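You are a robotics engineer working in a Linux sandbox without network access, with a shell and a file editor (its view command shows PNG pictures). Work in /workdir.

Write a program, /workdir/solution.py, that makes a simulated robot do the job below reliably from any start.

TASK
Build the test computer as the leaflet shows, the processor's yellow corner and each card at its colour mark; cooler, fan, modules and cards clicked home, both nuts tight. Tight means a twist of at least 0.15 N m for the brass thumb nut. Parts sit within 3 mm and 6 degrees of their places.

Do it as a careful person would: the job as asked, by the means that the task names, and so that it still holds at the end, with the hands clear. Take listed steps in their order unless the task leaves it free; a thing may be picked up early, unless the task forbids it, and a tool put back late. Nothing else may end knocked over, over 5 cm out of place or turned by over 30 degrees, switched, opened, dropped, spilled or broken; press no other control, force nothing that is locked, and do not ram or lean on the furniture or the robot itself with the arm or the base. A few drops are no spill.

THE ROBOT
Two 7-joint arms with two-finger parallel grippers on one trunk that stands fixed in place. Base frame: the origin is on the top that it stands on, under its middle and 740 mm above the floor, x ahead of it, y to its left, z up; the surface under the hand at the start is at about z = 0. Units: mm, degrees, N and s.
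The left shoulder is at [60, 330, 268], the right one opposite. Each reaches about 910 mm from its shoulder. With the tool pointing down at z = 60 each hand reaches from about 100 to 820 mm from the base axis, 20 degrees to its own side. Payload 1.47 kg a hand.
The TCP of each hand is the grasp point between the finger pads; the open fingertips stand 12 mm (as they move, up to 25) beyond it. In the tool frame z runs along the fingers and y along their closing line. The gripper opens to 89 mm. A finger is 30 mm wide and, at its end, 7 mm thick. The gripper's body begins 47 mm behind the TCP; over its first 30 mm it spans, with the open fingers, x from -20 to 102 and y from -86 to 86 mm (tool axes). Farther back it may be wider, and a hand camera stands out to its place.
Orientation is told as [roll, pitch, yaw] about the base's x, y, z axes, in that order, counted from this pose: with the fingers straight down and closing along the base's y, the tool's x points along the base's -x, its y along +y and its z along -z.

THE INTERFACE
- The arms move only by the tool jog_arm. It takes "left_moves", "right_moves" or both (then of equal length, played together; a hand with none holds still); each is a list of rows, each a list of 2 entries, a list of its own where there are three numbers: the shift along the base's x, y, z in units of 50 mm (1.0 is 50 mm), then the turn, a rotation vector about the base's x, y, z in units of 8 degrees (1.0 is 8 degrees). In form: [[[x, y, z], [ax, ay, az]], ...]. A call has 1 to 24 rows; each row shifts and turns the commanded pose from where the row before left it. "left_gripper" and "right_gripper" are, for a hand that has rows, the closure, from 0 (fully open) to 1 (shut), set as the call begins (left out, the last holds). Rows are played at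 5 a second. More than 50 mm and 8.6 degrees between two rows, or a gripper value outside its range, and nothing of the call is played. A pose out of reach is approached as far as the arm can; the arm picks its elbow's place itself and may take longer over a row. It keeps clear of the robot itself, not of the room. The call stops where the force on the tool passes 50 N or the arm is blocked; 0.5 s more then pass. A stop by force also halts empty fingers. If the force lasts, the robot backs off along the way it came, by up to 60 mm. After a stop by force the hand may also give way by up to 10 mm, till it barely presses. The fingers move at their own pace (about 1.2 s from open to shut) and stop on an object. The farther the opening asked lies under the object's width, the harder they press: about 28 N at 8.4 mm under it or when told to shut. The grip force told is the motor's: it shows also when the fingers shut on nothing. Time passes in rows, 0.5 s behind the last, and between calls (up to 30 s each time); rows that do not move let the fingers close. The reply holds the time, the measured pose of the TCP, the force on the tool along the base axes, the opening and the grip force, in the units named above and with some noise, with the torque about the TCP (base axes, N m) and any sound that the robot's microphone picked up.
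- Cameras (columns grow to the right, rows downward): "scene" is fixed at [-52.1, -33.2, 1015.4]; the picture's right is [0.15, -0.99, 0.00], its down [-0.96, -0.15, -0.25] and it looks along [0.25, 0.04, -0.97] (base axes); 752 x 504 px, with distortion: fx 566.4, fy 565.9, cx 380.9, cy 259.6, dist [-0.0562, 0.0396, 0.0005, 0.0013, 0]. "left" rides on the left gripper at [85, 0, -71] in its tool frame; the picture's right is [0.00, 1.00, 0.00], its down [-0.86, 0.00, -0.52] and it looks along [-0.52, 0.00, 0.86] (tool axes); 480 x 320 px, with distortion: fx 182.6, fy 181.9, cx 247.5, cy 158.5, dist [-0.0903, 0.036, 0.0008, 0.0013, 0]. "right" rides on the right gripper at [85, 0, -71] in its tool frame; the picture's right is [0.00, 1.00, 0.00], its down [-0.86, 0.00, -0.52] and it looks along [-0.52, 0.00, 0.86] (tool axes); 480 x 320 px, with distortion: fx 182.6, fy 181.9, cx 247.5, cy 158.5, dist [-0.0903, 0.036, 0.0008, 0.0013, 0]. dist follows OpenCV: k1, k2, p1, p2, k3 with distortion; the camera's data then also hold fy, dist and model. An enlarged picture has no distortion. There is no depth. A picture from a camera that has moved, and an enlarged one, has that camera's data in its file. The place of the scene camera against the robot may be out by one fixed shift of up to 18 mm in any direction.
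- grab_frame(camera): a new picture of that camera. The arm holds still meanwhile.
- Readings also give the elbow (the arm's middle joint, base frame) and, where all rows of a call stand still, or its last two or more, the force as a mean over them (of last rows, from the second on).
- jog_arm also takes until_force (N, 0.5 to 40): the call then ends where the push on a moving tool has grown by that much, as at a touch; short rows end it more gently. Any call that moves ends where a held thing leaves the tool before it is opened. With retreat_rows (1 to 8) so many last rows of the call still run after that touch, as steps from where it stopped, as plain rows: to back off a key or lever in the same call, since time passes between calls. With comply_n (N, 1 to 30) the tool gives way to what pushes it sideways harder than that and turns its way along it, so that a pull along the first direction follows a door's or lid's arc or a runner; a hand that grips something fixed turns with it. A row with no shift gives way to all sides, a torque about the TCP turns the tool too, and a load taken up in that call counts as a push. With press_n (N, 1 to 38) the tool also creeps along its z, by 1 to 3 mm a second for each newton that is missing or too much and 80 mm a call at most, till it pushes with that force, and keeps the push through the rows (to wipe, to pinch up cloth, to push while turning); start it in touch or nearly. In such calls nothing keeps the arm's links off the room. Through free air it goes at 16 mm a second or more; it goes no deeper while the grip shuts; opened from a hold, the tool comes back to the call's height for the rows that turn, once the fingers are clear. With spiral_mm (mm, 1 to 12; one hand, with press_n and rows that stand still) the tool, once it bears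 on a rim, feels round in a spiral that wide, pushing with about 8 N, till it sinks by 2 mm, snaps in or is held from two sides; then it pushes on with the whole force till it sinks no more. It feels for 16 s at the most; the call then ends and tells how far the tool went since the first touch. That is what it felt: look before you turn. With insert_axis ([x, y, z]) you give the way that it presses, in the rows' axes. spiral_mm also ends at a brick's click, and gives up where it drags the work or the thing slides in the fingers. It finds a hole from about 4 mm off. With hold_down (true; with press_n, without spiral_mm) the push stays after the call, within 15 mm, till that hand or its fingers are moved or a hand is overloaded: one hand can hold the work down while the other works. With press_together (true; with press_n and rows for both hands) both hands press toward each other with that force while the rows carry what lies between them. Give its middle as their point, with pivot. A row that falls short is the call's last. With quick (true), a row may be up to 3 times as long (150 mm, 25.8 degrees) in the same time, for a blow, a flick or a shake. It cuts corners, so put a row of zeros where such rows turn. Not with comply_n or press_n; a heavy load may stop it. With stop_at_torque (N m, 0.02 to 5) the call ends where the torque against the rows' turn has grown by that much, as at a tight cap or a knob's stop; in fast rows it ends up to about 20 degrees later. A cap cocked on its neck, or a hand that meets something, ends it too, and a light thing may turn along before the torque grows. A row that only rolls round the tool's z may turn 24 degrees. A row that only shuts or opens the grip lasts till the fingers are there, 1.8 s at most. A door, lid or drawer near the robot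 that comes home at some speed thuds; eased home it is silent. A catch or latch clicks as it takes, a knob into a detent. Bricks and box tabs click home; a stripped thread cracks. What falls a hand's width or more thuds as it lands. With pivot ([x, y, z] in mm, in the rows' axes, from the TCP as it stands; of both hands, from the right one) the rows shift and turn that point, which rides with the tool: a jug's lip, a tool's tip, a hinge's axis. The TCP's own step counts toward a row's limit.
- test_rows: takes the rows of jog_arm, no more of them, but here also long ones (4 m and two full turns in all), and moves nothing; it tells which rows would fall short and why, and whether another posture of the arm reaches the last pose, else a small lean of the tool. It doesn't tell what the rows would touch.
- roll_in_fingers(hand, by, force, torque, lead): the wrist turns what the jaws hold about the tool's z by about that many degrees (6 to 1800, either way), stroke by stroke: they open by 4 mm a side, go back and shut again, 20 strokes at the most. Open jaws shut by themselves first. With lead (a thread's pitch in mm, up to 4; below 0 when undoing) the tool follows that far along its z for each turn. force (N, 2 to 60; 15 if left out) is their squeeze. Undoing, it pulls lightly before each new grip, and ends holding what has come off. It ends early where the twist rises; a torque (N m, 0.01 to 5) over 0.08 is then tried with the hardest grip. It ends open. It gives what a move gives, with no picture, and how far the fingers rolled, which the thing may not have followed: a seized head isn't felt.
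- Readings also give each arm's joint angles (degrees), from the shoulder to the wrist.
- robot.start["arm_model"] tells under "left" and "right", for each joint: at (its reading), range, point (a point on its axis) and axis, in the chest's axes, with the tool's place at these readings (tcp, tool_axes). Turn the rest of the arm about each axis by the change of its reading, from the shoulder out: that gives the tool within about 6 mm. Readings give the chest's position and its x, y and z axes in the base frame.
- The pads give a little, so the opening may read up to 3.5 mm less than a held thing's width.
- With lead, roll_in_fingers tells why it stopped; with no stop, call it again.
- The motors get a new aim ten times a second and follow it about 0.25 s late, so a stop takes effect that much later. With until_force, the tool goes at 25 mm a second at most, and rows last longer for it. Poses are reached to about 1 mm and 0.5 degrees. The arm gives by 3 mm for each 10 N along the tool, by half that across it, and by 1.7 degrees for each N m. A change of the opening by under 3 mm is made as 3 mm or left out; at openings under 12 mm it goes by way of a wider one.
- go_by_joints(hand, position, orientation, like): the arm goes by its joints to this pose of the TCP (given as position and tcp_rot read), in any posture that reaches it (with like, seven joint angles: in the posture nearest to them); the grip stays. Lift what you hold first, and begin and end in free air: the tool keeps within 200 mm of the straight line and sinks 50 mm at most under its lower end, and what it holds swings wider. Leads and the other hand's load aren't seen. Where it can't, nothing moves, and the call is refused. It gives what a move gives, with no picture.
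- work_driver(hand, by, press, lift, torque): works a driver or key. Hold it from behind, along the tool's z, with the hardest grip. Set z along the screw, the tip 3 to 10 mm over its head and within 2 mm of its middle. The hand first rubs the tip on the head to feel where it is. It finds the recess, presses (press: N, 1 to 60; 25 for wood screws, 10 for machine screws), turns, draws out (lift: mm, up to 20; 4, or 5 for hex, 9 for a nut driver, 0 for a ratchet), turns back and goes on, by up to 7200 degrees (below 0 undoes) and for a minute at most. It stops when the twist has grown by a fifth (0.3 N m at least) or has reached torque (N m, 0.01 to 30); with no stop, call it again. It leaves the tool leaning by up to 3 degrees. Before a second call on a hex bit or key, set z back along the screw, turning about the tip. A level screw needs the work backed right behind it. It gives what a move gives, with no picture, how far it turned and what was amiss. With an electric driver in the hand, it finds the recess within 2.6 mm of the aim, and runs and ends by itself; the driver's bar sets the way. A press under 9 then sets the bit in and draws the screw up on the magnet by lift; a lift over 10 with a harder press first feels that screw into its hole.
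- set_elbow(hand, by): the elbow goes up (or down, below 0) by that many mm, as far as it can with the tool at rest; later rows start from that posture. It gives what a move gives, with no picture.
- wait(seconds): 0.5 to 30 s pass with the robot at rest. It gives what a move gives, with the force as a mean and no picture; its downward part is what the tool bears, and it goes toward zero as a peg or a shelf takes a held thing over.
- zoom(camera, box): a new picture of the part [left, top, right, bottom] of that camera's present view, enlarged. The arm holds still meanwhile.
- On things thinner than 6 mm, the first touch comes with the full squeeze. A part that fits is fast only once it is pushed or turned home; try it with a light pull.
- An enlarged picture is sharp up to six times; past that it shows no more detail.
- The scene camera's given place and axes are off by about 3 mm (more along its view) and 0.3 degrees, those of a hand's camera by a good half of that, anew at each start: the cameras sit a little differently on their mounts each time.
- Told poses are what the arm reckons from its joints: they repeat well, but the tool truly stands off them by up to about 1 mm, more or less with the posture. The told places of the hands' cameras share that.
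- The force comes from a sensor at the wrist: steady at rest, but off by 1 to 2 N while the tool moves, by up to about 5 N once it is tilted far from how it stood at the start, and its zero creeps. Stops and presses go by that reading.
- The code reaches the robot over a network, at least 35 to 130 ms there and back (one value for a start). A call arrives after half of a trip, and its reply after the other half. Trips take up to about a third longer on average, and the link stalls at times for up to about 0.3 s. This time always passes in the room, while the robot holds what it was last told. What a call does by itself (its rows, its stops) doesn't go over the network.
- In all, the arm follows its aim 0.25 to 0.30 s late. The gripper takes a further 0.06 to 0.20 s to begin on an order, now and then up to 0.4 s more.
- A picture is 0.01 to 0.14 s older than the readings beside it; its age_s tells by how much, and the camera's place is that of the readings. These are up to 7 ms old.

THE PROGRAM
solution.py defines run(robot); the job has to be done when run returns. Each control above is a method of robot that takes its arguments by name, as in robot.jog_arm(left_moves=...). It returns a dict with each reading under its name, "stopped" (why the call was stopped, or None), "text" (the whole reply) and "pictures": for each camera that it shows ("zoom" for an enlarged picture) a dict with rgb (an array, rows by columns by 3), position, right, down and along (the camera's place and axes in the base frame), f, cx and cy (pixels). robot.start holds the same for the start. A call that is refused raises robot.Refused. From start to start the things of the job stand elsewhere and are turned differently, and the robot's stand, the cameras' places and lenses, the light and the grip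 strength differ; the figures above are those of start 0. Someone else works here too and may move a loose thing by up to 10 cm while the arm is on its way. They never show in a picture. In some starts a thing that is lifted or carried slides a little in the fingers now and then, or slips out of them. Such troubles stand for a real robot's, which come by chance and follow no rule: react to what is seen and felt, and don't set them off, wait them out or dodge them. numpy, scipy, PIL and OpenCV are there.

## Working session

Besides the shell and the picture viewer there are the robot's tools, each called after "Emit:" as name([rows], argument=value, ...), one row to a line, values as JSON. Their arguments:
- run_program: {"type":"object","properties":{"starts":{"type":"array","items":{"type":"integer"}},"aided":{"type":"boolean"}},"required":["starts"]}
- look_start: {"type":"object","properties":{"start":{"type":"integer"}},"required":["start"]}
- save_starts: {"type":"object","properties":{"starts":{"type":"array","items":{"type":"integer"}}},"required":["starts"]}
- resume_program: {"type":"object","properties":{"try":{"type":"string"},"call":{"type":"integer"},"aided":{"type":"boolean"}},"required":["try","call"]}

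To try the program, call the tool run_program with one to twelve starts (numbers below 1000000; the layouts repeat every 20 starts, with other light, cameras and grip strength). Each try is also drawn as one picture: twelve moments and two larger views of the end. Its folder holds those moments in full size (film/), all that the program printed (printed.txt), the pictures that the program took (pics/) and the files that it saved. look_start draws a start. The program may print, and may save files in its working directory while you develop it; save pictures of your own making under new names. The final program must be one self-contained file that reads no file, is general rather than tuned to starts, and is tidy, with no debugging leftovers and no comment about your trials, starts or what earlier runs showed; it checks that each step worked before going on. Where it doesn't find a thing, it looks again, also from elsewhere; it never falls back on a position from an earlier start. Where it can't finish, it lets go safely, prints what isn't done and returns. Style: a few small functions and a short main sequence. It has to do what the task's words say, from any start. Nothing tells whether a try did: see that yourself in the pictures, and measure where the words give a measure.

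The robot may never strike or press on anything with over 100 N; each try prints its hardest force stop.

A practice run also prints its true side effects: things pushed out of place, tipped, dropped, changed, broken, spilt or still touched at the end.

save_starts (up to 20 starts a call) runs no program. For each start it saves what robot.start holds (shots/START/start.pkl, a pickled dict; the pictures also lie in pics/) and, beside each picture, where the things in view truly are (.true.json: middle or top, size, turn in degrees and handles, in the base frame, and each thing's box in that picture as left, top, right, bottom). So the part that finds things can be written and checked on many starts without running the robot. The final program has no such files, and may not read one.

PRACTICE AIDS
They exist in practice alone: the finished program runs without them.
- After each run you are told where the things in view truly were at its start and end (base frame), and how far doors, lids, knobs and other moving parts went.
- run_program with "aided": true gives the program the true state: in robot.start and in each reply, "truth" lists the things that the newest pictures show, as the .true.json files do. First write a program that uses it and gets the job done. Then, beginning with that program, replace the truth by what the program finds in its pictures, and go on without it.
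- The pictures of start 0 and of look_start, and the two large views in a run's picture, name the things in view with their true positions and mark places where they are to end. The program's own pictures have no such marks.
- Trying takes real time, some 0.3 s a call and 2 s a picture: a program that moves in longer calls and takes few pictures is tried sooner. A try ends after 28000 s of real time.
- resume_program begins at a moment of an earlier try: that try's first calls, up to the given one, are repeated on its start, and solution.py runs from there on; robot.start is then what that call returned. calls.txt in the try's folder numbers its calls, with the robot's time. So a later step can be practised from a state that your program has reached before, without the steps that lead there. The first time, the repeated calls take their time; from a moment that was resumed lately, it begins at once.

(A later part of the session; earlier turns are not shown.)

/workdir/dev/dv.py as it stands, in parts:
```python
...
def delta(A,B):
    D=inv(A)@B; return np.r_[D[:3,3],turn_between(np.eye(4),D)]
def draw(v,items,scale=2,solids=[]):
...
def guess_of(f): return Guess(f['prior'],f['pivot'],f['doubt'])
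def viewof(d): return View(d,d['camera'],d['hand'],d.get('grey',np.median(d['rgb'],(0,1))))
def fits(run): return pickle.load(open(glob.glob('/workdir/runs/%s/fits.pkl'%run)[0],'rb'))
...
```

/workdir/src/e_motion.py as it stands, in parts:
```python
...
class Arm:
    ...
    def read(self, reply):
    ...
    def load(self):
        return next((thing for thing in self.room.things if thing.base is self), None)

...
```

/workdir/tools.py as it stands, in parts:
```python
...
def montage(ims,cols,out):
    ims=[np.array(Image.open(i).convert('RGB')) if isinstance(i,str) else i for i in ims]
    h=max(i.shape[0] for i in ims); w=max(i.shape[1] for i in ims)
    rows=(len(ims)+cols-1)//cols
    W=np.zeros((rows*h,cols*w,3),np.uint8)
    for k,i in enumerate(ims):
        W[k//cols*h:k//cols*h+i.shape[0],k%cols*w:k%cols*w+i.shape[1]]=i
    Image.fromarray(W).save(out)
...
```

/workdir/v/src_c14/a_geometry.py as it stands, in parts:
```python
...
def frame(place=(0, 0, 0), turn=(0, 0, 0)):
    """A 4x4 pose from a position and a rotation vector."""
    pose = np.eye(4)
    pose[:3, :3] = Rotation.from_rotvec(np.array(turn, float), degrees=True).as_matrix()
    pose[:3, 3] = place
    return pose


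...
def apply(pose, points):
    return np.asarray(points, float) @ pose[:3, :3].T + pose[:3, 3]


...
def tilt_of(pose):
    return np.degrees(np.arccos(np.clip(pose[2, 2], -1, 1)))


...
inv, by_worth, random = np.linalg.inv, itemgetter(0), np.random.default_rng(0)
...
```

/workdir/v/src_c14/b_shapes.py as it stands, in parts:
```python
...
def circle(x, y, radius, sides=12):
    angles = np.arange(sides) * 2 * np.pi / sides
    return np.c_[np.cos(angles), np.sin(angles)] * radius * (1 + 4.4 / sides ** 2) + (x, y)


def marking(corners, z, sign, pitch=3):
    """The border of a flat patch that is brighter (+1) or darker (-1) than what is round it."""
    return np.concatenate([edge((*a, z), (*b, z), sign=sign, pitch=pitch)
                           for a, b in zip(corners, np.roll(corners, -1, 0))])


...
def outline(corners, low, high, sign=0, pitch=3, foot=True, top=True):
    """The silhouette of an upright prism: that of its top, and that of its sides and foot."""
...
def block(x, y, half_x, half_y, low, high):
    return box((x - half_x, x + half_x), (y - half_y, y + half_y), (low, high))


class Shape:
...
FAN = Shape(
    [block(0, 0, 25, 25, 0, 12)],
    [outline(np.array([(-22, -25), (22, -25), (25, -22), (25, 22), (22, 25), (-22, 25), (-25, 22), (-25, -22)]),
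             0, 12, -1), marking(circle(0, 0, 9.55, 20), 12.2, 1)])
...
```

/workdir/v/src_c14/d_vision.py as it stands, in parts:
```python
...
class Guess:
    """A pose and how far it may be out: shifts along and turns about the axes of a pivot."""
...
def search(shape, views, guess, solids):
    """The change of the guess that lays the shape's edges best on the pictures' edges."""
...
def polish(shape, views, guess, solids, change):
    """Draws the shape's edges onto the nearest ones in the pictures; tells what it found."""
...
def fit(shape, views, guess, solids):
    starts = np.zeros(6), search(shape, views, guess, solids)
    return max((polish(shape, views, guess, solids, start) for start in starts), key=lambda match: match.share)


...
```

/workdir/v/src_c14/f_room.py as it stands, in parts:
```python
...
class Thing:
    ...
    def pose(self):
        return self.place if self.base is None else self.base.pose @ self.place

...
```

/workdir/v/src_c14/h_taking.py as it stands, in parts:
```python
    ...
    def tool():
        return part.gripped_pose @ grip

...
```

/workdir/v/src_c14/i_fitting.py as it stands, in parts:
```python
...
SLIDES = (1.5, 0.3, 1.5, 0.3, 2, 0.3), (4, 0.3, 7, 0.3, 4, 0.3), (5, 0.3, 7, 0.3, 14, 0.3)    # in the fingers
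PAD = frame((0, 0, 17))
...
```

```bash
cd /workdir; sed -n '/== 1 /,$p' runs/054_start208/printed.txt | sed 's/stops so far[^|]*|//' | cut -c1-210 | sed -n '14,75p'
```

```text
  #77 120s jog r {'gripper': 1.0} p[304.1, -209.7, 46.2] r[-0.1, 0.1, -89.8] F[-0.6, -0.1, 0.4] g52.1/27  
  #78 122s jog r  p[304.3, -209.2, 66.7] r[-0.1, 0.2, -89.8] F[0.0, -0.1, -1.1] g52.1/27  
  #79 123s jog r  p[304.0, -209.7, 177.3] r[-0.1, 0.2, -89.8] F[-0.2, -0.1, -1.1] g52.1/27  
  * seat 29.71 180.0
  #80 126s go_ r  p[281.6, -117.2, 178.6] r[0.8, 0.4, -178.6] F[-0.1, -0.2, -1.1] g52.1/27 [0, -38, 41, 151, 26, 62, 20] 
  #81 129s go_ r  p[220.4, -24.8, 177.4] r[0.1, -0.2, 92.9] F[-0.2, -0.1, -1.1] g52.1/26 [8, -33, 50, 145, 29, 61, 126] 
  #82 131s jog r  p[246.2, -24.2, 177.4] r[0.1, -0.2, 92.5] F[-0.4, 0.0, -0.9] g52.1/26  
  #84 132s jog r  p[195.6, -26.3, 177.4] r[0.1, -0.1, 92.5] F[-0.3, 0.0, -0.9] g52.1/27  
  fit#59 CHASSIS 0.81 [ 1.45 -1.   -0.46  0.01 -0.01 -0.11]
  fit#60 COOLER 0.74 [-0.25 -0.03  0.36  0.01  0.   -0.02]
  fit#61 COOLER 0.74 [-0.32 -0.04  0.41  0.01 -0.03 -0.02]
  fit#62 COOLER 0.74 [-0.32 -0.04  0.41  0.01 -0.03 -0.02]
  #87 135s jog r  p[221.7, -26.4, 177.3] r[0.1, -0.1, 92.5] F[-0.3, -0.2, -1.0] g52.1/27  
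  #88 140s jog r {'force': 8} p[222.2, -26.3, 72.7] r[0.1, -0.2, 92.5] F[-0.1, 0.0, -1.2] g52.1/27  
  fit#63 CHASSIS 0.93 [-0.09  0.08 -0.1   0.    0.   -0.02]
  fit#64 COOLER 0.71 [-0.04 -0.01  0.07 -0.01  0.01  0.  ]
  fit#65 COOLER 0.72 [-0.06 -0.01  0.08 -0.01  0.    0.  ]
  fit#66 COOLER 0.72 [-0.06 -0.01  0.08 -0.01  0.    0.  ]
  #90 142s jog r {'force': 6} p[222.0, -26.2, 64.9] r[0.1, -0.1, 92.5] F[-0.1, 0.0, -1.0] g52.1/27  
  #91 144s jog r {'force': 4} p[221.4, -26.8, 58.8] r[0.1, -0.2, 92.5] F[-0.4, -0.2, -0.8] g52.1/27  stopped in row 5 (right hand): the force on the tool changed by as much as was asked; the commanded pose now 
  * touch 5.22
  #92 147s jog r {'n': 1} p[218.3, -29.8, 53.9] r[0.1, 0.0, 92.1] F[2.6, 3.6, 2.5] g52.1/27  heard: snap
  * pressed [ 3.37  3.71 -0.33]
  #93 149s jog r {'n': 1} p[218.2, -30.0, 54.4] r[0.7, 0.1, 92.0] F[4.9, 6.1, -8.1] g52.1/27  
  #94 150s jog r  p[218.0, -30.0, 54.6] r[0.4, 0.2, 92.3] F[-2.6, -4.4, 7.9] g52.1/27  
  * felt [ 3.56  4.02 -1.03]
  #95 151s jog r  p[218.1, -29.9, 54.7] r[0.6, 0.1, 92.2] F[2.0, 1.9, -1.3] g52.1/27  
  * press 1 [ 3.46  3.91 -1.13]
  #96 153s jog r {'gripper': 0.33} p[218.0, -29.9, 54.8] r[0.5, 0.1, 92.1] F[0.1, -0.2, -0.2] g60.5/0  
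  #97 155s jog r  p[217.8, -30.5, 73.9] r[0.8, 0.4, 92.1] F[-0.1, -0.1, -0.2] g60.5/0  
  #98 157s jog r  p[217.5, -30.8, 167.7] r[0.9, 0.4, 92.1] F[-0.1, 0.0, -0.1] g60.5/0  
  #99 158s jog r  p[218.5, -30.0, 167.9] r[0.5, 0.1, 92.6] F[0.1, 0.0, -0.2] g60.5/0  
== 2 fan call 99
  #100 160s go_ r  p[322.2, -108.5, 364.4] r[-2.8, -1.3, 144.0] F[-0.2, -0.1, -0.1] g60.5/0 [12, -30, 20, 121, 12, 86, 64] 
  #101 162s go_ r  p[345.1, -350.1, 499.9] r[0.0, -0.2, 179.9] F[0.1, 0.0, 0.0] g60.5/0 [14, -27, -11, 96, -5, 111, 3] 
  * pick right tilt 0.01 tool tilt 20.01 mid [-0.02  0.   22.77]
  #104 166s go_ r  p[309.2, -259.2, 355.5] r[-2.1, -8.4, -171.7] F[0.1, 0.1, 0.1] g60.5/0 [-7, -36, 14, 126, 9, 98, -4] 
  #105 168s go_ r  p[241.5, -267.7, 171.5] r[-0.3, -20.0, -179.4] F[-0.1, 0.0, 0.1] g60.5/0 [-25, -44, 35, 156, 22, 85, -10] 
  #106 169s jog r {'gripper': 0.33} p[241.9, -267.5, 172.0] r[-0.3, -20.0, -179.4] F[0.0, 0.0, 0.2] g60.5/0  
  fit#67 FAN 0.81 [ 0.09 -0.21 -0.01 -0.    0.01 -0.05]
  #108 175s jog r {'force': 8} p[241.8, -267.5, 63.0] r[-0.3, -20.0, -179.4] F[0.0, 0.0, 0.0] g60.5/0  
  fit#68 FAN 0.45 [-0.   -0.01 -0.01 -0.    0.   -0.03]
  #110 176s jog r {'force': 8} p[241.9, -267.5, 63.1] r[-0.3, -19.9, -179.4] F[0.0, 0.0, 0.0] g60.5/0  
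  #111 178s jog r {'force': 6} p[241.6, -267.7, 47.7] r[-0.2, -20.0, -179.4] F[0.0, -0.7, 0.9] g60.5/1  stopped in row 2 (right hand): the force on the tool changed by as much as was asked; the commanded pose n
fan: the right hand met something
  #113 181s jog r {'gripper': 0.21} p[241.7, -267.6, 47.8] r[-0.2, -20.0, -179.4] F[0.0, 0.1, -0.1] g70.3/0  
  #114 182s jog r  p[241.2, -267.5, 67.2] r[-0.2, -19.9, -179.4] F[-0.1, 0.1, -0.2] g70.3/0  
  #115 184s jog r  p[241.8, -267.5, 172.1] r[-0.2, -19.9, -179.4] F[0.0, 0.1, 0.0] g70.3/0  
  #117 187s go_ r  p[309.6, -261.6, 355.7] r[-2.2, -8.3, -171.6] F[-0.1, -0.1, 0.0] g70.3/0 [-3, -36, 11, 126, 8, 98, -3] 
  #118 188s go_ r  p[345.3, -350.7, 500.4] r[-0.1, 0.0, 179.9] F[-0.1, -0.1, 0.0] g70.3/0 [15, -27, -11, 96, -5, 111, 3] 
  #119 189s go_ l  p[344.9, 349.7, 499.8] r[0.0, 0.0, -179.9] F[-0.3, 0.2, 0.5] g88.8/0 [56, -36, -31, 95, -19, 116, 22] 
RESULT [2] real 144 cpu 42 zoo 47/21 go_ 19/14 jog 51/41 wai 2/1                                                                                                                                                  
```

```bash
cd /workdir; python3 - <<'E'
import glob,re
for d in sorted(glob.glob('runs/04[6-9]*')+glob.glob('runs/05[014]*')):
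    part=None; out={}
    for l in open(d+'/printed.txt'):
        if l.startswith('== '): part=l.split()[2]
        if part in('cooler','fan'):
            t=l.strip(); o=out.setdefault(part,[])
            m=re.match(r'\* (touch|pressed|felt|press) (.*)',t)
            if m: o.append(m[1][:1]+m[1][-1]+re.sub(r'\s+',' ',re.sub(r'(\d\.\d)\d',r'\1',m[2])).replace('[ ','['))
            if t.startswith('* pick'): o.append('L'+t.split('tool tilt ')[1].split('.')[0])
            if 'heard' in t: o.append('<'+t.split('heard: ')[1][:12].split('|')[0].strip()+'>')
            if 'mm\': 4' in t: o.append('SPIRAL')
    if out: print(d[5:8],d[-3:],' || '.join(p[0]+': '+' '.join(o)[:150] for p,o in out.items()))
E
```

```text
046 t70 c: L0 th6.3 SPIRAL ft[1.1 0.4 -2.2] <snap> psTrue [0.8 0.0 -0.4] || f: L0 th1.2 <snap> psTrue [0.0 -0.7 0.7 ]
046 t71 c: L0 th2.0 <snap> psTrue [-0.2 0.0 -0.7] || f: L0 th7.0 SPIRAL ft[-1.3 0.4 -0.8] <snap> psTrue [-1.3 0.2 0.8]
046 t72 c: L0 th2.0 <snap> psTrue [0.0 -0.0 -0.7] || f: L0 th6.1 SPIRAL ft[-0.5 0.0 -1.3] <snap> psTrue [-0.5 -0.1 0.2]
046 t73 c: L0 th5.2 <snap> SPIRAL ft[0.3 -0.1 -0.3] psTrue [0.3 -0.1 -0.3] || f: L10 th0.8 <snap> psTrue [-0.6 -0.3 0.8]
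048 t61 c: L0 th5.6 SPIRAL ft[-1.2 0.0 -2.3] <snap> psTrue [-1.3 0.3 -0.7] || f: L0 th5.0 <pop> SPIRAL ft[-0.4 1.0 -0.2] <snap, snap> psTrue [-0.6 0.1 1.0]
048 t62 c: L20 th1.7 <snap> psTrue [0.3 0.6 -0.6] || f: L0 th7.4 SPIRAL ft[-1.7 -0.3 -1.1] <snap> psTrue [-1.6 0.1 0.5]
048 t63 c: L0 <thud> L0 th1.9 <snap> psTrue [0.1 -0.7 -0.6] || f: L0 <thud>
048 t64 c: L22 th2.0 <snap> psTrue [-0.0 0.0 -0.6] || f: L0 th7.3 SPIRAL ft[-0.9 -1.2 -1.3] <snap> psTrue [-0.8 -0.9 0.1]
048 t68 c: L0 th6.5 SPIRAL ft[0.1 -0.2 -2.0] <snap> psTrue [0.1 -0.3 0.0] || f: L20 th6.6 SPIRAL ft[-2.1 0.3 0.2] <snap> psTrue [-1.7 0.2 1.2]
048 t69 c: L0 th1.4 <snap> psTrue [-0.4 -0.5 -0.5] || f: L0 th1.2 <snap> psTrue [-0.7 -0.7 0.9]
049 120 c: L0 th6.2 SPIRAL ft[0.9 -0.4 -1.5] <snap> psTrue [1.0 -0.2 -0.4] || f: L0 th1.3 <snap> psTrue [-0.5 -0.4 0.3]
049 126 c: L0 th7.1 SPIRAL ft[0.0 -0.2 -2.5] <snap> psTrue [-0.4 -0.6 -1.0] || f: L10 th7.1 SPIRAL ft[-2.2 0.3 -0.5] <snap> psTrue [-1.6 0.1 1.0]
049 134 c: L0 th1.7 <snap> psTrue [0.0 0.4 -0.5] || f: L10 th5.9 <pop> SPIRAL ft[-1.2 0.5 -2.5 ] <snap> <snap, pop> psFalse [-1.6 1.0 0.9] th6.3 SPIRAL ft[-1.1 0.5 -0.8] <snap> psTrue [-1.1 0.6 0.4]
049 135 c: L0 th5.9 SPIRAL ft[0.1 0.4 -1.7] <snap> psTrue [0.4 0.6 -0.4] || f: L0 th6.3 <pop> SPIRAL ft[-0.3 0.8 -1.7] <snap, snap> psTrue [-0.9 0.0 0.7]
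049 136 c: L0 th1.6 <snap> psTrue [0.3 0.3 -0.4] || f: L0 L0 th9.4 SPIRAL ft[1.2 0.1 -3.2] <snap> psTrue [1.4 0.1 -0.0]
049 137 c: L0 th1.2 <snap> psTrue [0.6 -0.0 0.3] || f: L10 th0.7 <snap> psTrue [0.2 0.1 1.1]
049 138 c: L0 th1.6 <snap> psTrue [0.1 0.4 -0.4] || f: L0 th0.6 <snap> psTrue [-0.0 -0.1 0.8]
049 139 c: L0 th1.4 <snap> psTrue [0.2 -0.2 -0.3] || f: L0 th5.4 <pop> SPIRAL ft[-1.0 -0.6 -1.9] <snap> psTrue [-1.3 -1.2 -1.0]
050 140 c: L0 th5.4 pd[1.4 1.3 -2.0] ft[1.3 1.5 -2.3] ps0 [2. 1.3 5.0] th7.3 pd[-1.6 0.7 -1.6] ft[-1.8 0.4 -2.2] ps0 [-2.2 0.6 -1.1] L0 th1.6 <snap> ps1 [-0.0 -0 || f: L0 th6.7 pd[0.6 0.1 -5.9] SPIRAL ft[-2.0 1.2 -0.4] <snap> ps1 [-1.9 1.9 1.2]
050 141 c: L0 th1.8 <snap> ps1 [-0.3 0.6 -0.3] || f: L0 th5.6 <snap> pd[-0.6 -0.3 0.8] ft[-0.6 -0.2 0.8] ps1 [-0.6 -0.2 0.8]
050 142 c: L20 th5.7 pd[-0.3 0.6 -1.7] ft[-0.0 1.0 -1.9] <snap> ps1 [-0.9 0.9 -0.7 ] || f: L0 th6.9 pd[1.1 -0.8 -6.2] SPIRAL ft[0.1 0.2 -0.7] <snap> ps1 [-0.4 0.7 0.5]
050 144 c: L13 th1.4 <snap> ps1 [-0.6 0.5 0.2] || f: L0 th6.2 pd[-0.8 0.2 -0.1] ft[-1.0 0.5 -0.3] <snap> ps1 [-0.7 0.2 0.9]
050 145 c: L0 th1.7 <snap> ps1 [-0.6 -0.0 -0.2 ] || f: L10 th7.0 pd[-0.4 -0.5 -6.6] SPIRAL ft[-1.1 0.7 -0.5] <snap> ps1 [-0.7 0.7 0.5]
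050 150 c: L0 th6.1 pd[0.2 0.0 -1.6] ft[0.3 0.6 -1.5] <snap> ps1 [0.3 0.4 -0.4] || f: L0 th3.8 <snap> ps1 [-0.5 0.0 0.9]
050 151 c: L0 th1.7 <snap> ps1 [-0.1 -0.6 -0.4] || f: L0 th6.1 pd[-0.5 -0.1 -0.4] ft[-0.9 -0.5 -0.6] <snap> ps1 [-0.8 -0.2 0.5]
050 159 c: L0 th1.8 <snap> ps1 [-0.1 -0.1 -0.4] || f: L0 th6.9 pd[0.9 -0.1 -6.0] SPIRAL ft[-1.1 -0.3 -0.4] <snap> ps1 [-1.4 -0.1 0.8]
051 160 c: L0 L0 L17 L0 L16 L29 L51
051 161 c: L0 <thud> L0 th2.2 <snap> ps1 [0.6 -0.3 -0.5] || f: L0 <thud> L0 th5.5 <snap> pd[-0.3 -1.0 0.5] ft[-0.4 -1.1 0.5] ps1 [-0.4 -1.1 0.5]
051 166 c: L0 L0 th1.4 <snap> ps1 [0.4 0.0 -0.0] || f: L10 <thud> L10 th0.9 <snap> ps1 [-0.5 0.2 0.9]
051 169 c: L0 <thud> L31 L60 L64 L61 L63 L63 L64 L10 L63 L15
054 205 c: L0 th1.9 <snap> ps1 [0.1 0.0 -0.5] || f: L10 th6.7 pd[-0.6 1.0 -0.5] ft[-1.0 1.2 -0.7] <snap> ps1 [-0.9 1.1 0.5]
054 208 c: L0 th5.2 <snap> pd[3.3 3.7 -0.3] ft[3.5 4.0 -1.0] ps1 [3.4 3.9 -1.1] || f: L20
054 211 c: L0 th1.6 <snap> ps1 [-0.0 -0.2 -0.3] || f: L0 th5.9 pd[-0.5 -0.1 -0.1] ft[-1. -0.3 -1.1] <snap> ps1 [-0.9 0.0 0.7]
054 228 c: L0 th1.6 <snap> ps1 [0.2 0.8 0.2] || f: L20 th6.9 pd[-2.4 0.3 -6.2] SPIRAL ft[-2.1 0.9 -0.7] <snap> ps1 [-1.8 1.1 0.7 ]
```

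```bash
cd /workdir; export PYTHONPATH=$PYTHONPATH:dev; cat > dev/f1.py <<'E'
from dv import *
import re
def fanshape(s,top=12,hub=9.55,holes=False):
    a,b=22-s,25-s
    e=[outline(np.array([(-a,-b),(a,-b),(b,-a),(b,a),(a,b),(-a,b),(-b,a),(-b,-a)]),s,top-s,-1),marking(circle(0,0,hub,20),12.2,1)]
    return Shape([block(0,0,25,25,0,12)],e)
S=[fanshape(0),fanshape(.2),fanshape(.2,hub=9.7),fanshape(.35,hub=9.7)]
rows=[]; ims=[]
for d in sorted(glob.glob('runs/04[6-9]*')+glob.glob('runs/05[014]*')):
    L=open(d+'/printed.txt').read()
    m=re.search(r'== 2 fan.*?(?=\n== |\nRESULT)',L,re.S)
    if not m: continue
    t=m[0]; k=t.rfind('* touch'); p=re.search(r'\* press (True|1) \[(.*?)\]',t[max(k,0):])
    if k<0 or not p: continue
    off=np.array(p[2].split(),float); ids=[int(x) for x in re.findall(r'fit#(\d+) FAN',t[:k])]
    F=pickle.load(open(d+'/fits.pkl','rb')); f=F[ids[-1]]; tool=f['pivot']@inv(PAD)
    held=[F[i] for i in ids if np.allclose(F[i]['doubt'],SLIDES[0])]
    first=held[-2]; p0=inv(first['pivot']@inv(PAD))@first['prior']
    used=None; best=0
    for i in ids[::-1]:
        if F[i]['n']==f['n'] and np.allclose(F[i]['doubt'],SLIDES[0]): used=F[i]
    old=inv(tool)@used['pose']; true=apply(old,(0,0,6))-off*(1,1,0)
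    views=[viewof(v) for v in f['views']]
    r=[*(apply(p0,(0,0,6))-true)[[0,2]],*(apply(old,(0,0,6))-true)[:2],off[2]]
    for s in S[1:]:
        a=inv(first['pivot']@inv(PAD))@fit(s,[viewof(v) for v in first['views']],guess_of(first),[]).pose
        g=fit(s,views,Guess(tool@a,used['pivot'],SLIDES[0]),[]); r+=[*(apply(inv(tool)@g.pose,(0,0,6))-true)[[0,2]]]
    rows.append(r); print(d[5:],np.array(r),'%.2f'%used['share'],'lean %.0f'%tilt_of(old@frame(turn=(0,180,0))))
    ims.append(draw(viewof(first['views'][0]),[(FAN,first['pose'])],2))
rows=np.array(rows); print(rows.mean(0),rows.std(0),sep='\n'); montage(ims[-4:],2,'v/a.png')
E
python3 dev/f1.py
```

```text
046_start70 [ 0.53 -1.57  0.06 -0.71  0.7   0.76 -0.78  0.7  -0.83  0.08  0.16] 0.85 lean 1
046_start71 [ 0.83 -1.53 -1.32  0.29  0.82 -0.61 -0.82 -0.64 -0.89 -0.59 -0.36] 0.84 lean 2
046_start72 [ 0.61 -1.31 -0.52 -0.13  0.24  0.16 -0.8   0.13 -0.88 -0.31  0.1 ] 0.79 lean 2
046_start73 [ 0.31 -1.49 -0.67 -0.3   0.87  0.07 -0.85  0.45 -0.77 -0.33 -0.02] 0.80 lean 9
048_start61 [ 0.42 -0.96 -0.6   0.16  1.07  0.09 -0.78  0.06 -0.85 -0.31 -0.01] 0.86 lean 1
048_start62 [-0.12 -1.11 -1.64  0.12  0.53 -0.95 -0.75 -0.99 -0.84 -1.15 -0.27] 0.77 lean 2
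048_start64 [ 0.88 -1.31 -0.89 -0.94  0.17 -0.14 -0.78 -0.18 -0.74 -0.12 -0.62] 0.86 lean 2
048_start68 [-0.1  -1.85 -1.71  0.26  1.29 -0.42 -1.21 -0.51 -1.04 -0.65 -0.81] 0.68 lean 19
048_start69 [ 0.28 -1.45 -0.71 -0.74  0.91 -0.05 -0.73 -0.16 -0.67 -0.21 -0.37] 0.80 lean 2
049_start120 [ 0.02 -1.13 -0.57 -0.45  0.39  0.18 -0.69  0.16 -0.58 -0.59  0.15] 0.61 lean 1
049_start126 [ 0.08 -1.49 -1.66  0.13  1.04 -0.61 -0.95 -0.62 -0.78 -0.67 -0.74] 0.74 lean 9
049_start134 [-0.96  0.53 -1.16  0.67  0.46 -0.3  -0.97 -0.34 -0.99 -1.66  0.76] 0.84 lean 7
049_start135 [-0.71 -1.03 -0.9   0.09  0.74 -0.21 -0.7  -0.33 -0.64 -0.61 -0.14] 0.80 lean 2
049_start136 [ 0.73  0.66  1.49  0.1  -0.01  1.38  0.2   1.4   0.22  1.15  0.33] 0.55 lean 1
049_start137 [ 0.   -1.    0.22  0.15  1.13  1.12 -0.91  1.11 -0.83 -0.21  0.44] 0.78 lean 9
049_start138 [ 0.75 -1.01 -0.01 -0.16  0.84  0.64 -0.67  0.59 -0.6   0.12 -0.1 ] 0.80 lean 2
049_start139 [-0.44 -1.39 -1.31 -1.2  -1.07 -0.65 -0.72 -0.71 -0.75 -0.95 -0.15] 0.84 lean 2
050_start140 [-0.6  -0.96 -1.92  1.96  1.24 -1.25 -0.76 -1.37 -0.76 -1.5  -0.17] 0.74 lean 2
050_start141 [ 1.05 -1.31 -0.66 -0.2   0.85  0.12 -0.83  0.13 -0.91 -0.14 -0.23] 0.88 lean 1
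050_start142 [ 1.17 -4.2  -0.41  0.78  0.53  0.53 -1.02  0.24 -0.81  1.13 -1.49] 0.79 lean 0
050_start144 [ 0.06 -1.15 -0.79  0.23  0.92 -0.08 -0.78 -0.22 -0.78 -0.76  0.19] 0.81 lean 1
050_start145 [ 0.83 -1.38 -0.71  0.78  0.58 -0.17 -0.7  -0.27 -0.68 -0.11 -0.4 ] 0.81 lean 9
050_start150 [ 0.43 -1.49 -0.53  0.09  0.97  0.19 -0.76  0.21 -0.85 -0.33  0.07] 0.88 lean 2
050_start151 [ 0.1  -1.72 -0.85 -0.22  0.52 -0.08 -0.86 -0.01 -1.01 -0.52  0.01] 0.85 lean 2
050_start159 [-0.27 -1.27 -1.44 -0.13  0.86 -0.74 -0.74 -0.81 -0.69 -0.75 -0.54] 0.80 lean 1
051_start161 [-0.25 -0.98 -0.48 -1.16  0.57  0.16 -0.6   0.34 -0.5  -0.44  0.18] 0.73 lean 0
051_start166 [ 0.96 -1.93 -0.58  0.29  0.92  0.22 -0.92  0.23 -0.99  0.23 -0.5 ] 0.84 lean 9
054_start205 [ 0.14 -0.92 -0.96  1.1   0.55 -0.22 -0.75 -0.25 -0.78 -0.71 -0.06] 0.77 lean 9
054_start211 [ 0.19 -1.12 -0.92  0.05  0.76 -0.25 -0.72 -0.41 -0.64 -0.5  -0.29] 0.88 lean 2
054_start228 [-0.74 -1.33 -1.81  1.12  0.7  -1.2  -0.52 -1.25 -0.4  -1.28 -0.33] 0.71 lean 19
[ 0.21 -1.27 -0.8   0.07  0.67 -0.08 -0.76 -0.11 -0.74 -0.42 -0.17]
[0.56 0.77 0.68 0.67 0.44 0.59 0.22 0.62 0.23 0.61 0.42]
```

View /workdir/v/a.png

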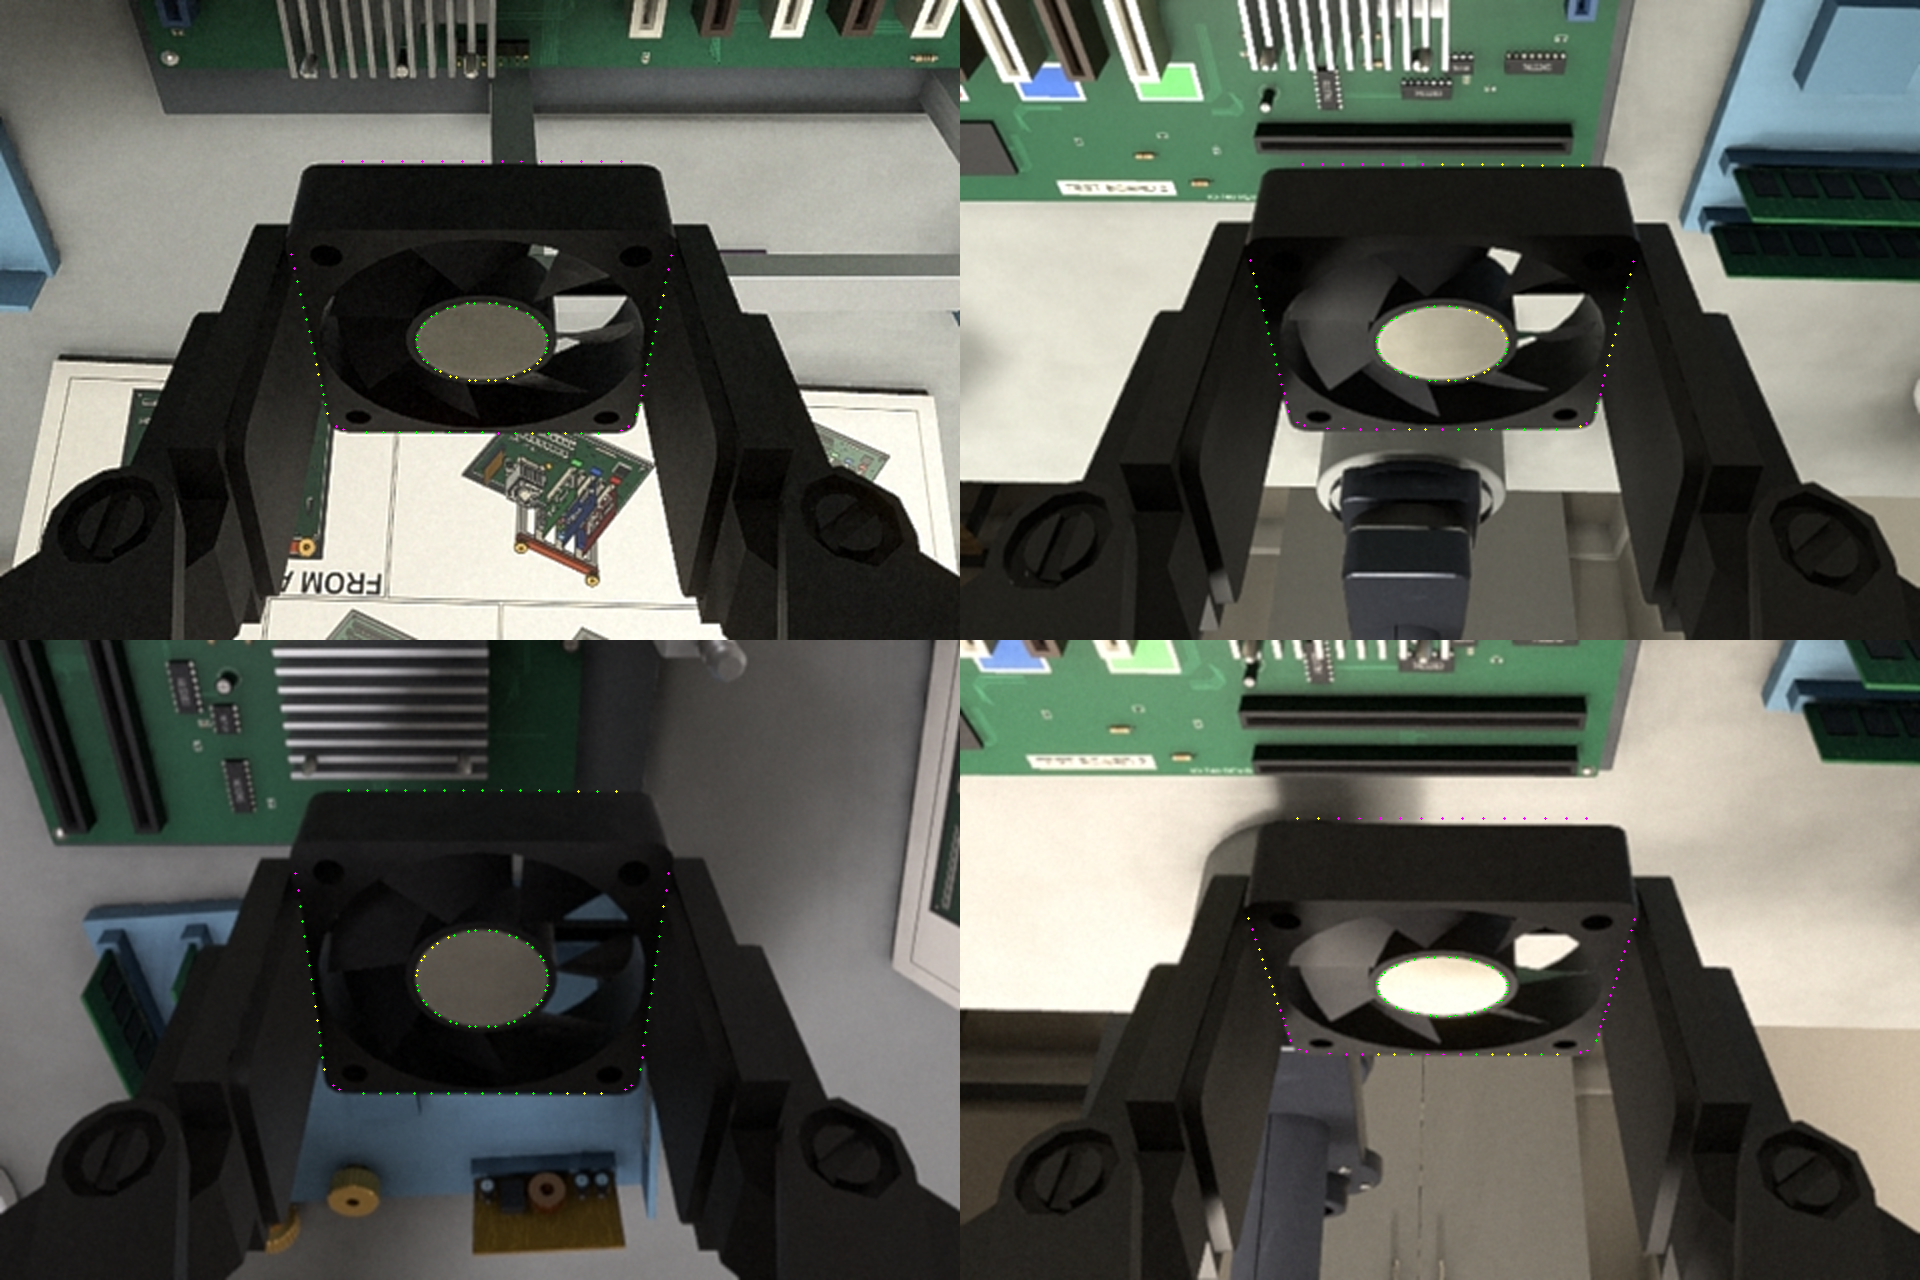

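```bash
cd /workdir; export PYTHONPATH=$PYTHONPATH:dev; cat > dev/f2.py <<'E'
from dv import *
import re
def fanshape(half,low,high,hub,hz):
    a,b=half-3,half
    e=[outline(np.array([(-a,-b),(a,-b),(b,-a),(b,a),(a,b),(-a,b),(-b,a),(-b,-a)]),low,high,-1),marking(circle(0,0,hub,20),hz,1)]
    return Shape([block(0,0,half,half,low,high)],e)
C=[]
for d in sorted(glob.glob('runs/04[6-9]*')+glob.glob('runs/05[014]*')):
    L=open(d+'/printed.txt').read()
    m=re.search(r'== 2 fan.*?(?=\n== |\nRESULT)',L,re.S)
    if not m or d[-3:] in('134','136','142'): continue
    t=m[0]; k=t.rfind('* touch'); p=re.search(r'\* press (True|1) \[(.*?)\]',t[max(k,0):])
    if k<0 or not p: continue
    off=np.array(p[2].split(),float); ids=[int(x) for x in re.findall(r'fit#(\d+) FAN',t[:k])]
    F=pickle.load(open(d+'/fits.pkl','rb')); held=[F[i] for i in ids if np.allclose(F[i]['doubt'],SLIDES[0])]
    first,f=held[-2:]; tool=f['pivot']@inv(PAD); true=apply(inv(tool)@f['pose'],(0,0,6))-off*(1,1,0)
    picks=[F[i] for i in ids if not any(np.allclose(F[i]['doubt'],s) for s in SLIDES)][-1]
    C.append((first,[viewof(v) for v in first['views']],true,picks,[viewof(v) for v in picks['views']]))
def ev(p):
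    s=fanshape(*p); R=[]
    for first,views,true,pk,pv in C:
        g=guess_of(first); m=polish(s,views,g,[],np.zeros(6)); m=polish(s,views,g,[],delta(g.pivot,m.pose@inv(g.pose)@g.pivot))
        g2=Guess(pk['pose'],pk['pivot'],pk['doubt']); m2=polish(s,pv,g2,pk['solids'],np.zeros(6))
        R.append([m.share,m2.share,*(apply(inv(first['pivot']@inv(PAD))@m.pose,(0,0,6))-true)[[0,2]],delta(g.pivot,m.pose@inv(g.pose)@g.pivot)[4]])
    R=np.array(R); print(p,R.mean(0),R.std(0)); return R[:,:2].mean()
for half in (25,24.8):
  for low in (0,.5,1):
    for high in (12,11.6):
      ev((half,low,high,9.55,12.2))
for hz in (11.9,12.05,12.4): ev((24.9,.5,11.8,9.55,hz))
for hub in (9.4,9.7): ev((24.9,.5,11.8,hub,12.2))
E
time python3 dev/f2.py
```

```text
(25, 0, 12, 9.55, 12.2) [ 0.79  0.79 -0.71 -0.23 -1.  ] [0.1  0.07 0.47 0.26 0.51]
(25, 0, 11.6, 9.55, 12.2) [ 0.74  0.73 -0.56 -0.46 -0.84] [0.09 0.06 0.46 0.22 1.09]
(25, 0.5, 12, 9.55, 12.2) [ 0.81  0.83 -0.5  -0.38 -1.03] [0.08 0.09 0.45 0.16 0.41]
(25, 0.5, 11.6, 9.55, 12.2) [ 0.78  0.76 -0.33 -0.6  -1.02] [0.07 0.07 0.46 0.19 0.9 ]
(25, 1, 12, 9.55, 12.2) [ 0.78  0.81 -0.1  -0.68 -1.15] [0.06 0.1  0.44 0.19 0.36]
(25, 1, 11.6, 9.55, 12.2) [ 0.78  0.74 -0.01 -0.82 -1.23] [0.08 0.08 0.45 0.19 0.8 ]
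(24.8, 0, 12, 9.55, 12.2) [ 0.79  0.74 -0.29 -0.65 -0.85] [0.1  0.07 0.47 0.22 0.71]
(24.8, 0, 11.6, 9.55, 12.2) [ 0.74  0.66 -0.12 -0.92 -0.78] [0.07 0.08 0.44 0.22 1.14]
(24.8, 0.5, 12, 9.55, 12.2) [ 0.82  0.74 -0.07 -0.8  -0.99] [0.08 0.09 0.48 0.16 0.55]
(24.8, 0.5, 11.6, 9.55, 12.2) [ 0.77  0.67  0.14 -1.08 -0.97] [0.06 0.08 0.48 0.21 0.96]
(24.8, 1, 12, 9.55, 12.2) [ 0.79  0.71  0.19 -0.95 -1.35] [0.07 0.1  0.48 0.19 0.43]
(24.8, 1, 11.6, 9.55, 12.2) [ 0.77  0.64  0.4  -1.21 -1.26] [0.07 0.09 0.46 0.21 0.9 ]
(24.9, 0.5, 11.8, 9.55, 11.9) [ 0.81  0.8  -0.18 -0.93 -1.11] [0.07 0.09 0.48 0.17 0.35]
(24.9, 0.5, 11.8, 9.55, 12.05) [ 0.81  0.78 -0.21 -0.8  -1.13] [0.08 0.08 0.47 0.16 0.48]
(24.9, 0.5, 11.8, 9.55, 12.4) [ 0.77  0.72 -0.19 -0.58 -0.92] [0.07 0.07 0.46 0.2  0.99]
(24.9, 0.5, 11.8, 9.4, 12.2) [ 0.81  0.75 -0.2  -0.74 -1.37] [0.08 0.1  0.46 0.17 0.53]
(24.9, 0.5, 11.8, 9.7, 12.2) [ 0.75  0.73 -0.18 -0.71 -0.69] [0.08 0.08 0.46 0.22 0.9 ]
real	0m33.419s
user	0m31.603s
sys	0m0.946s
```

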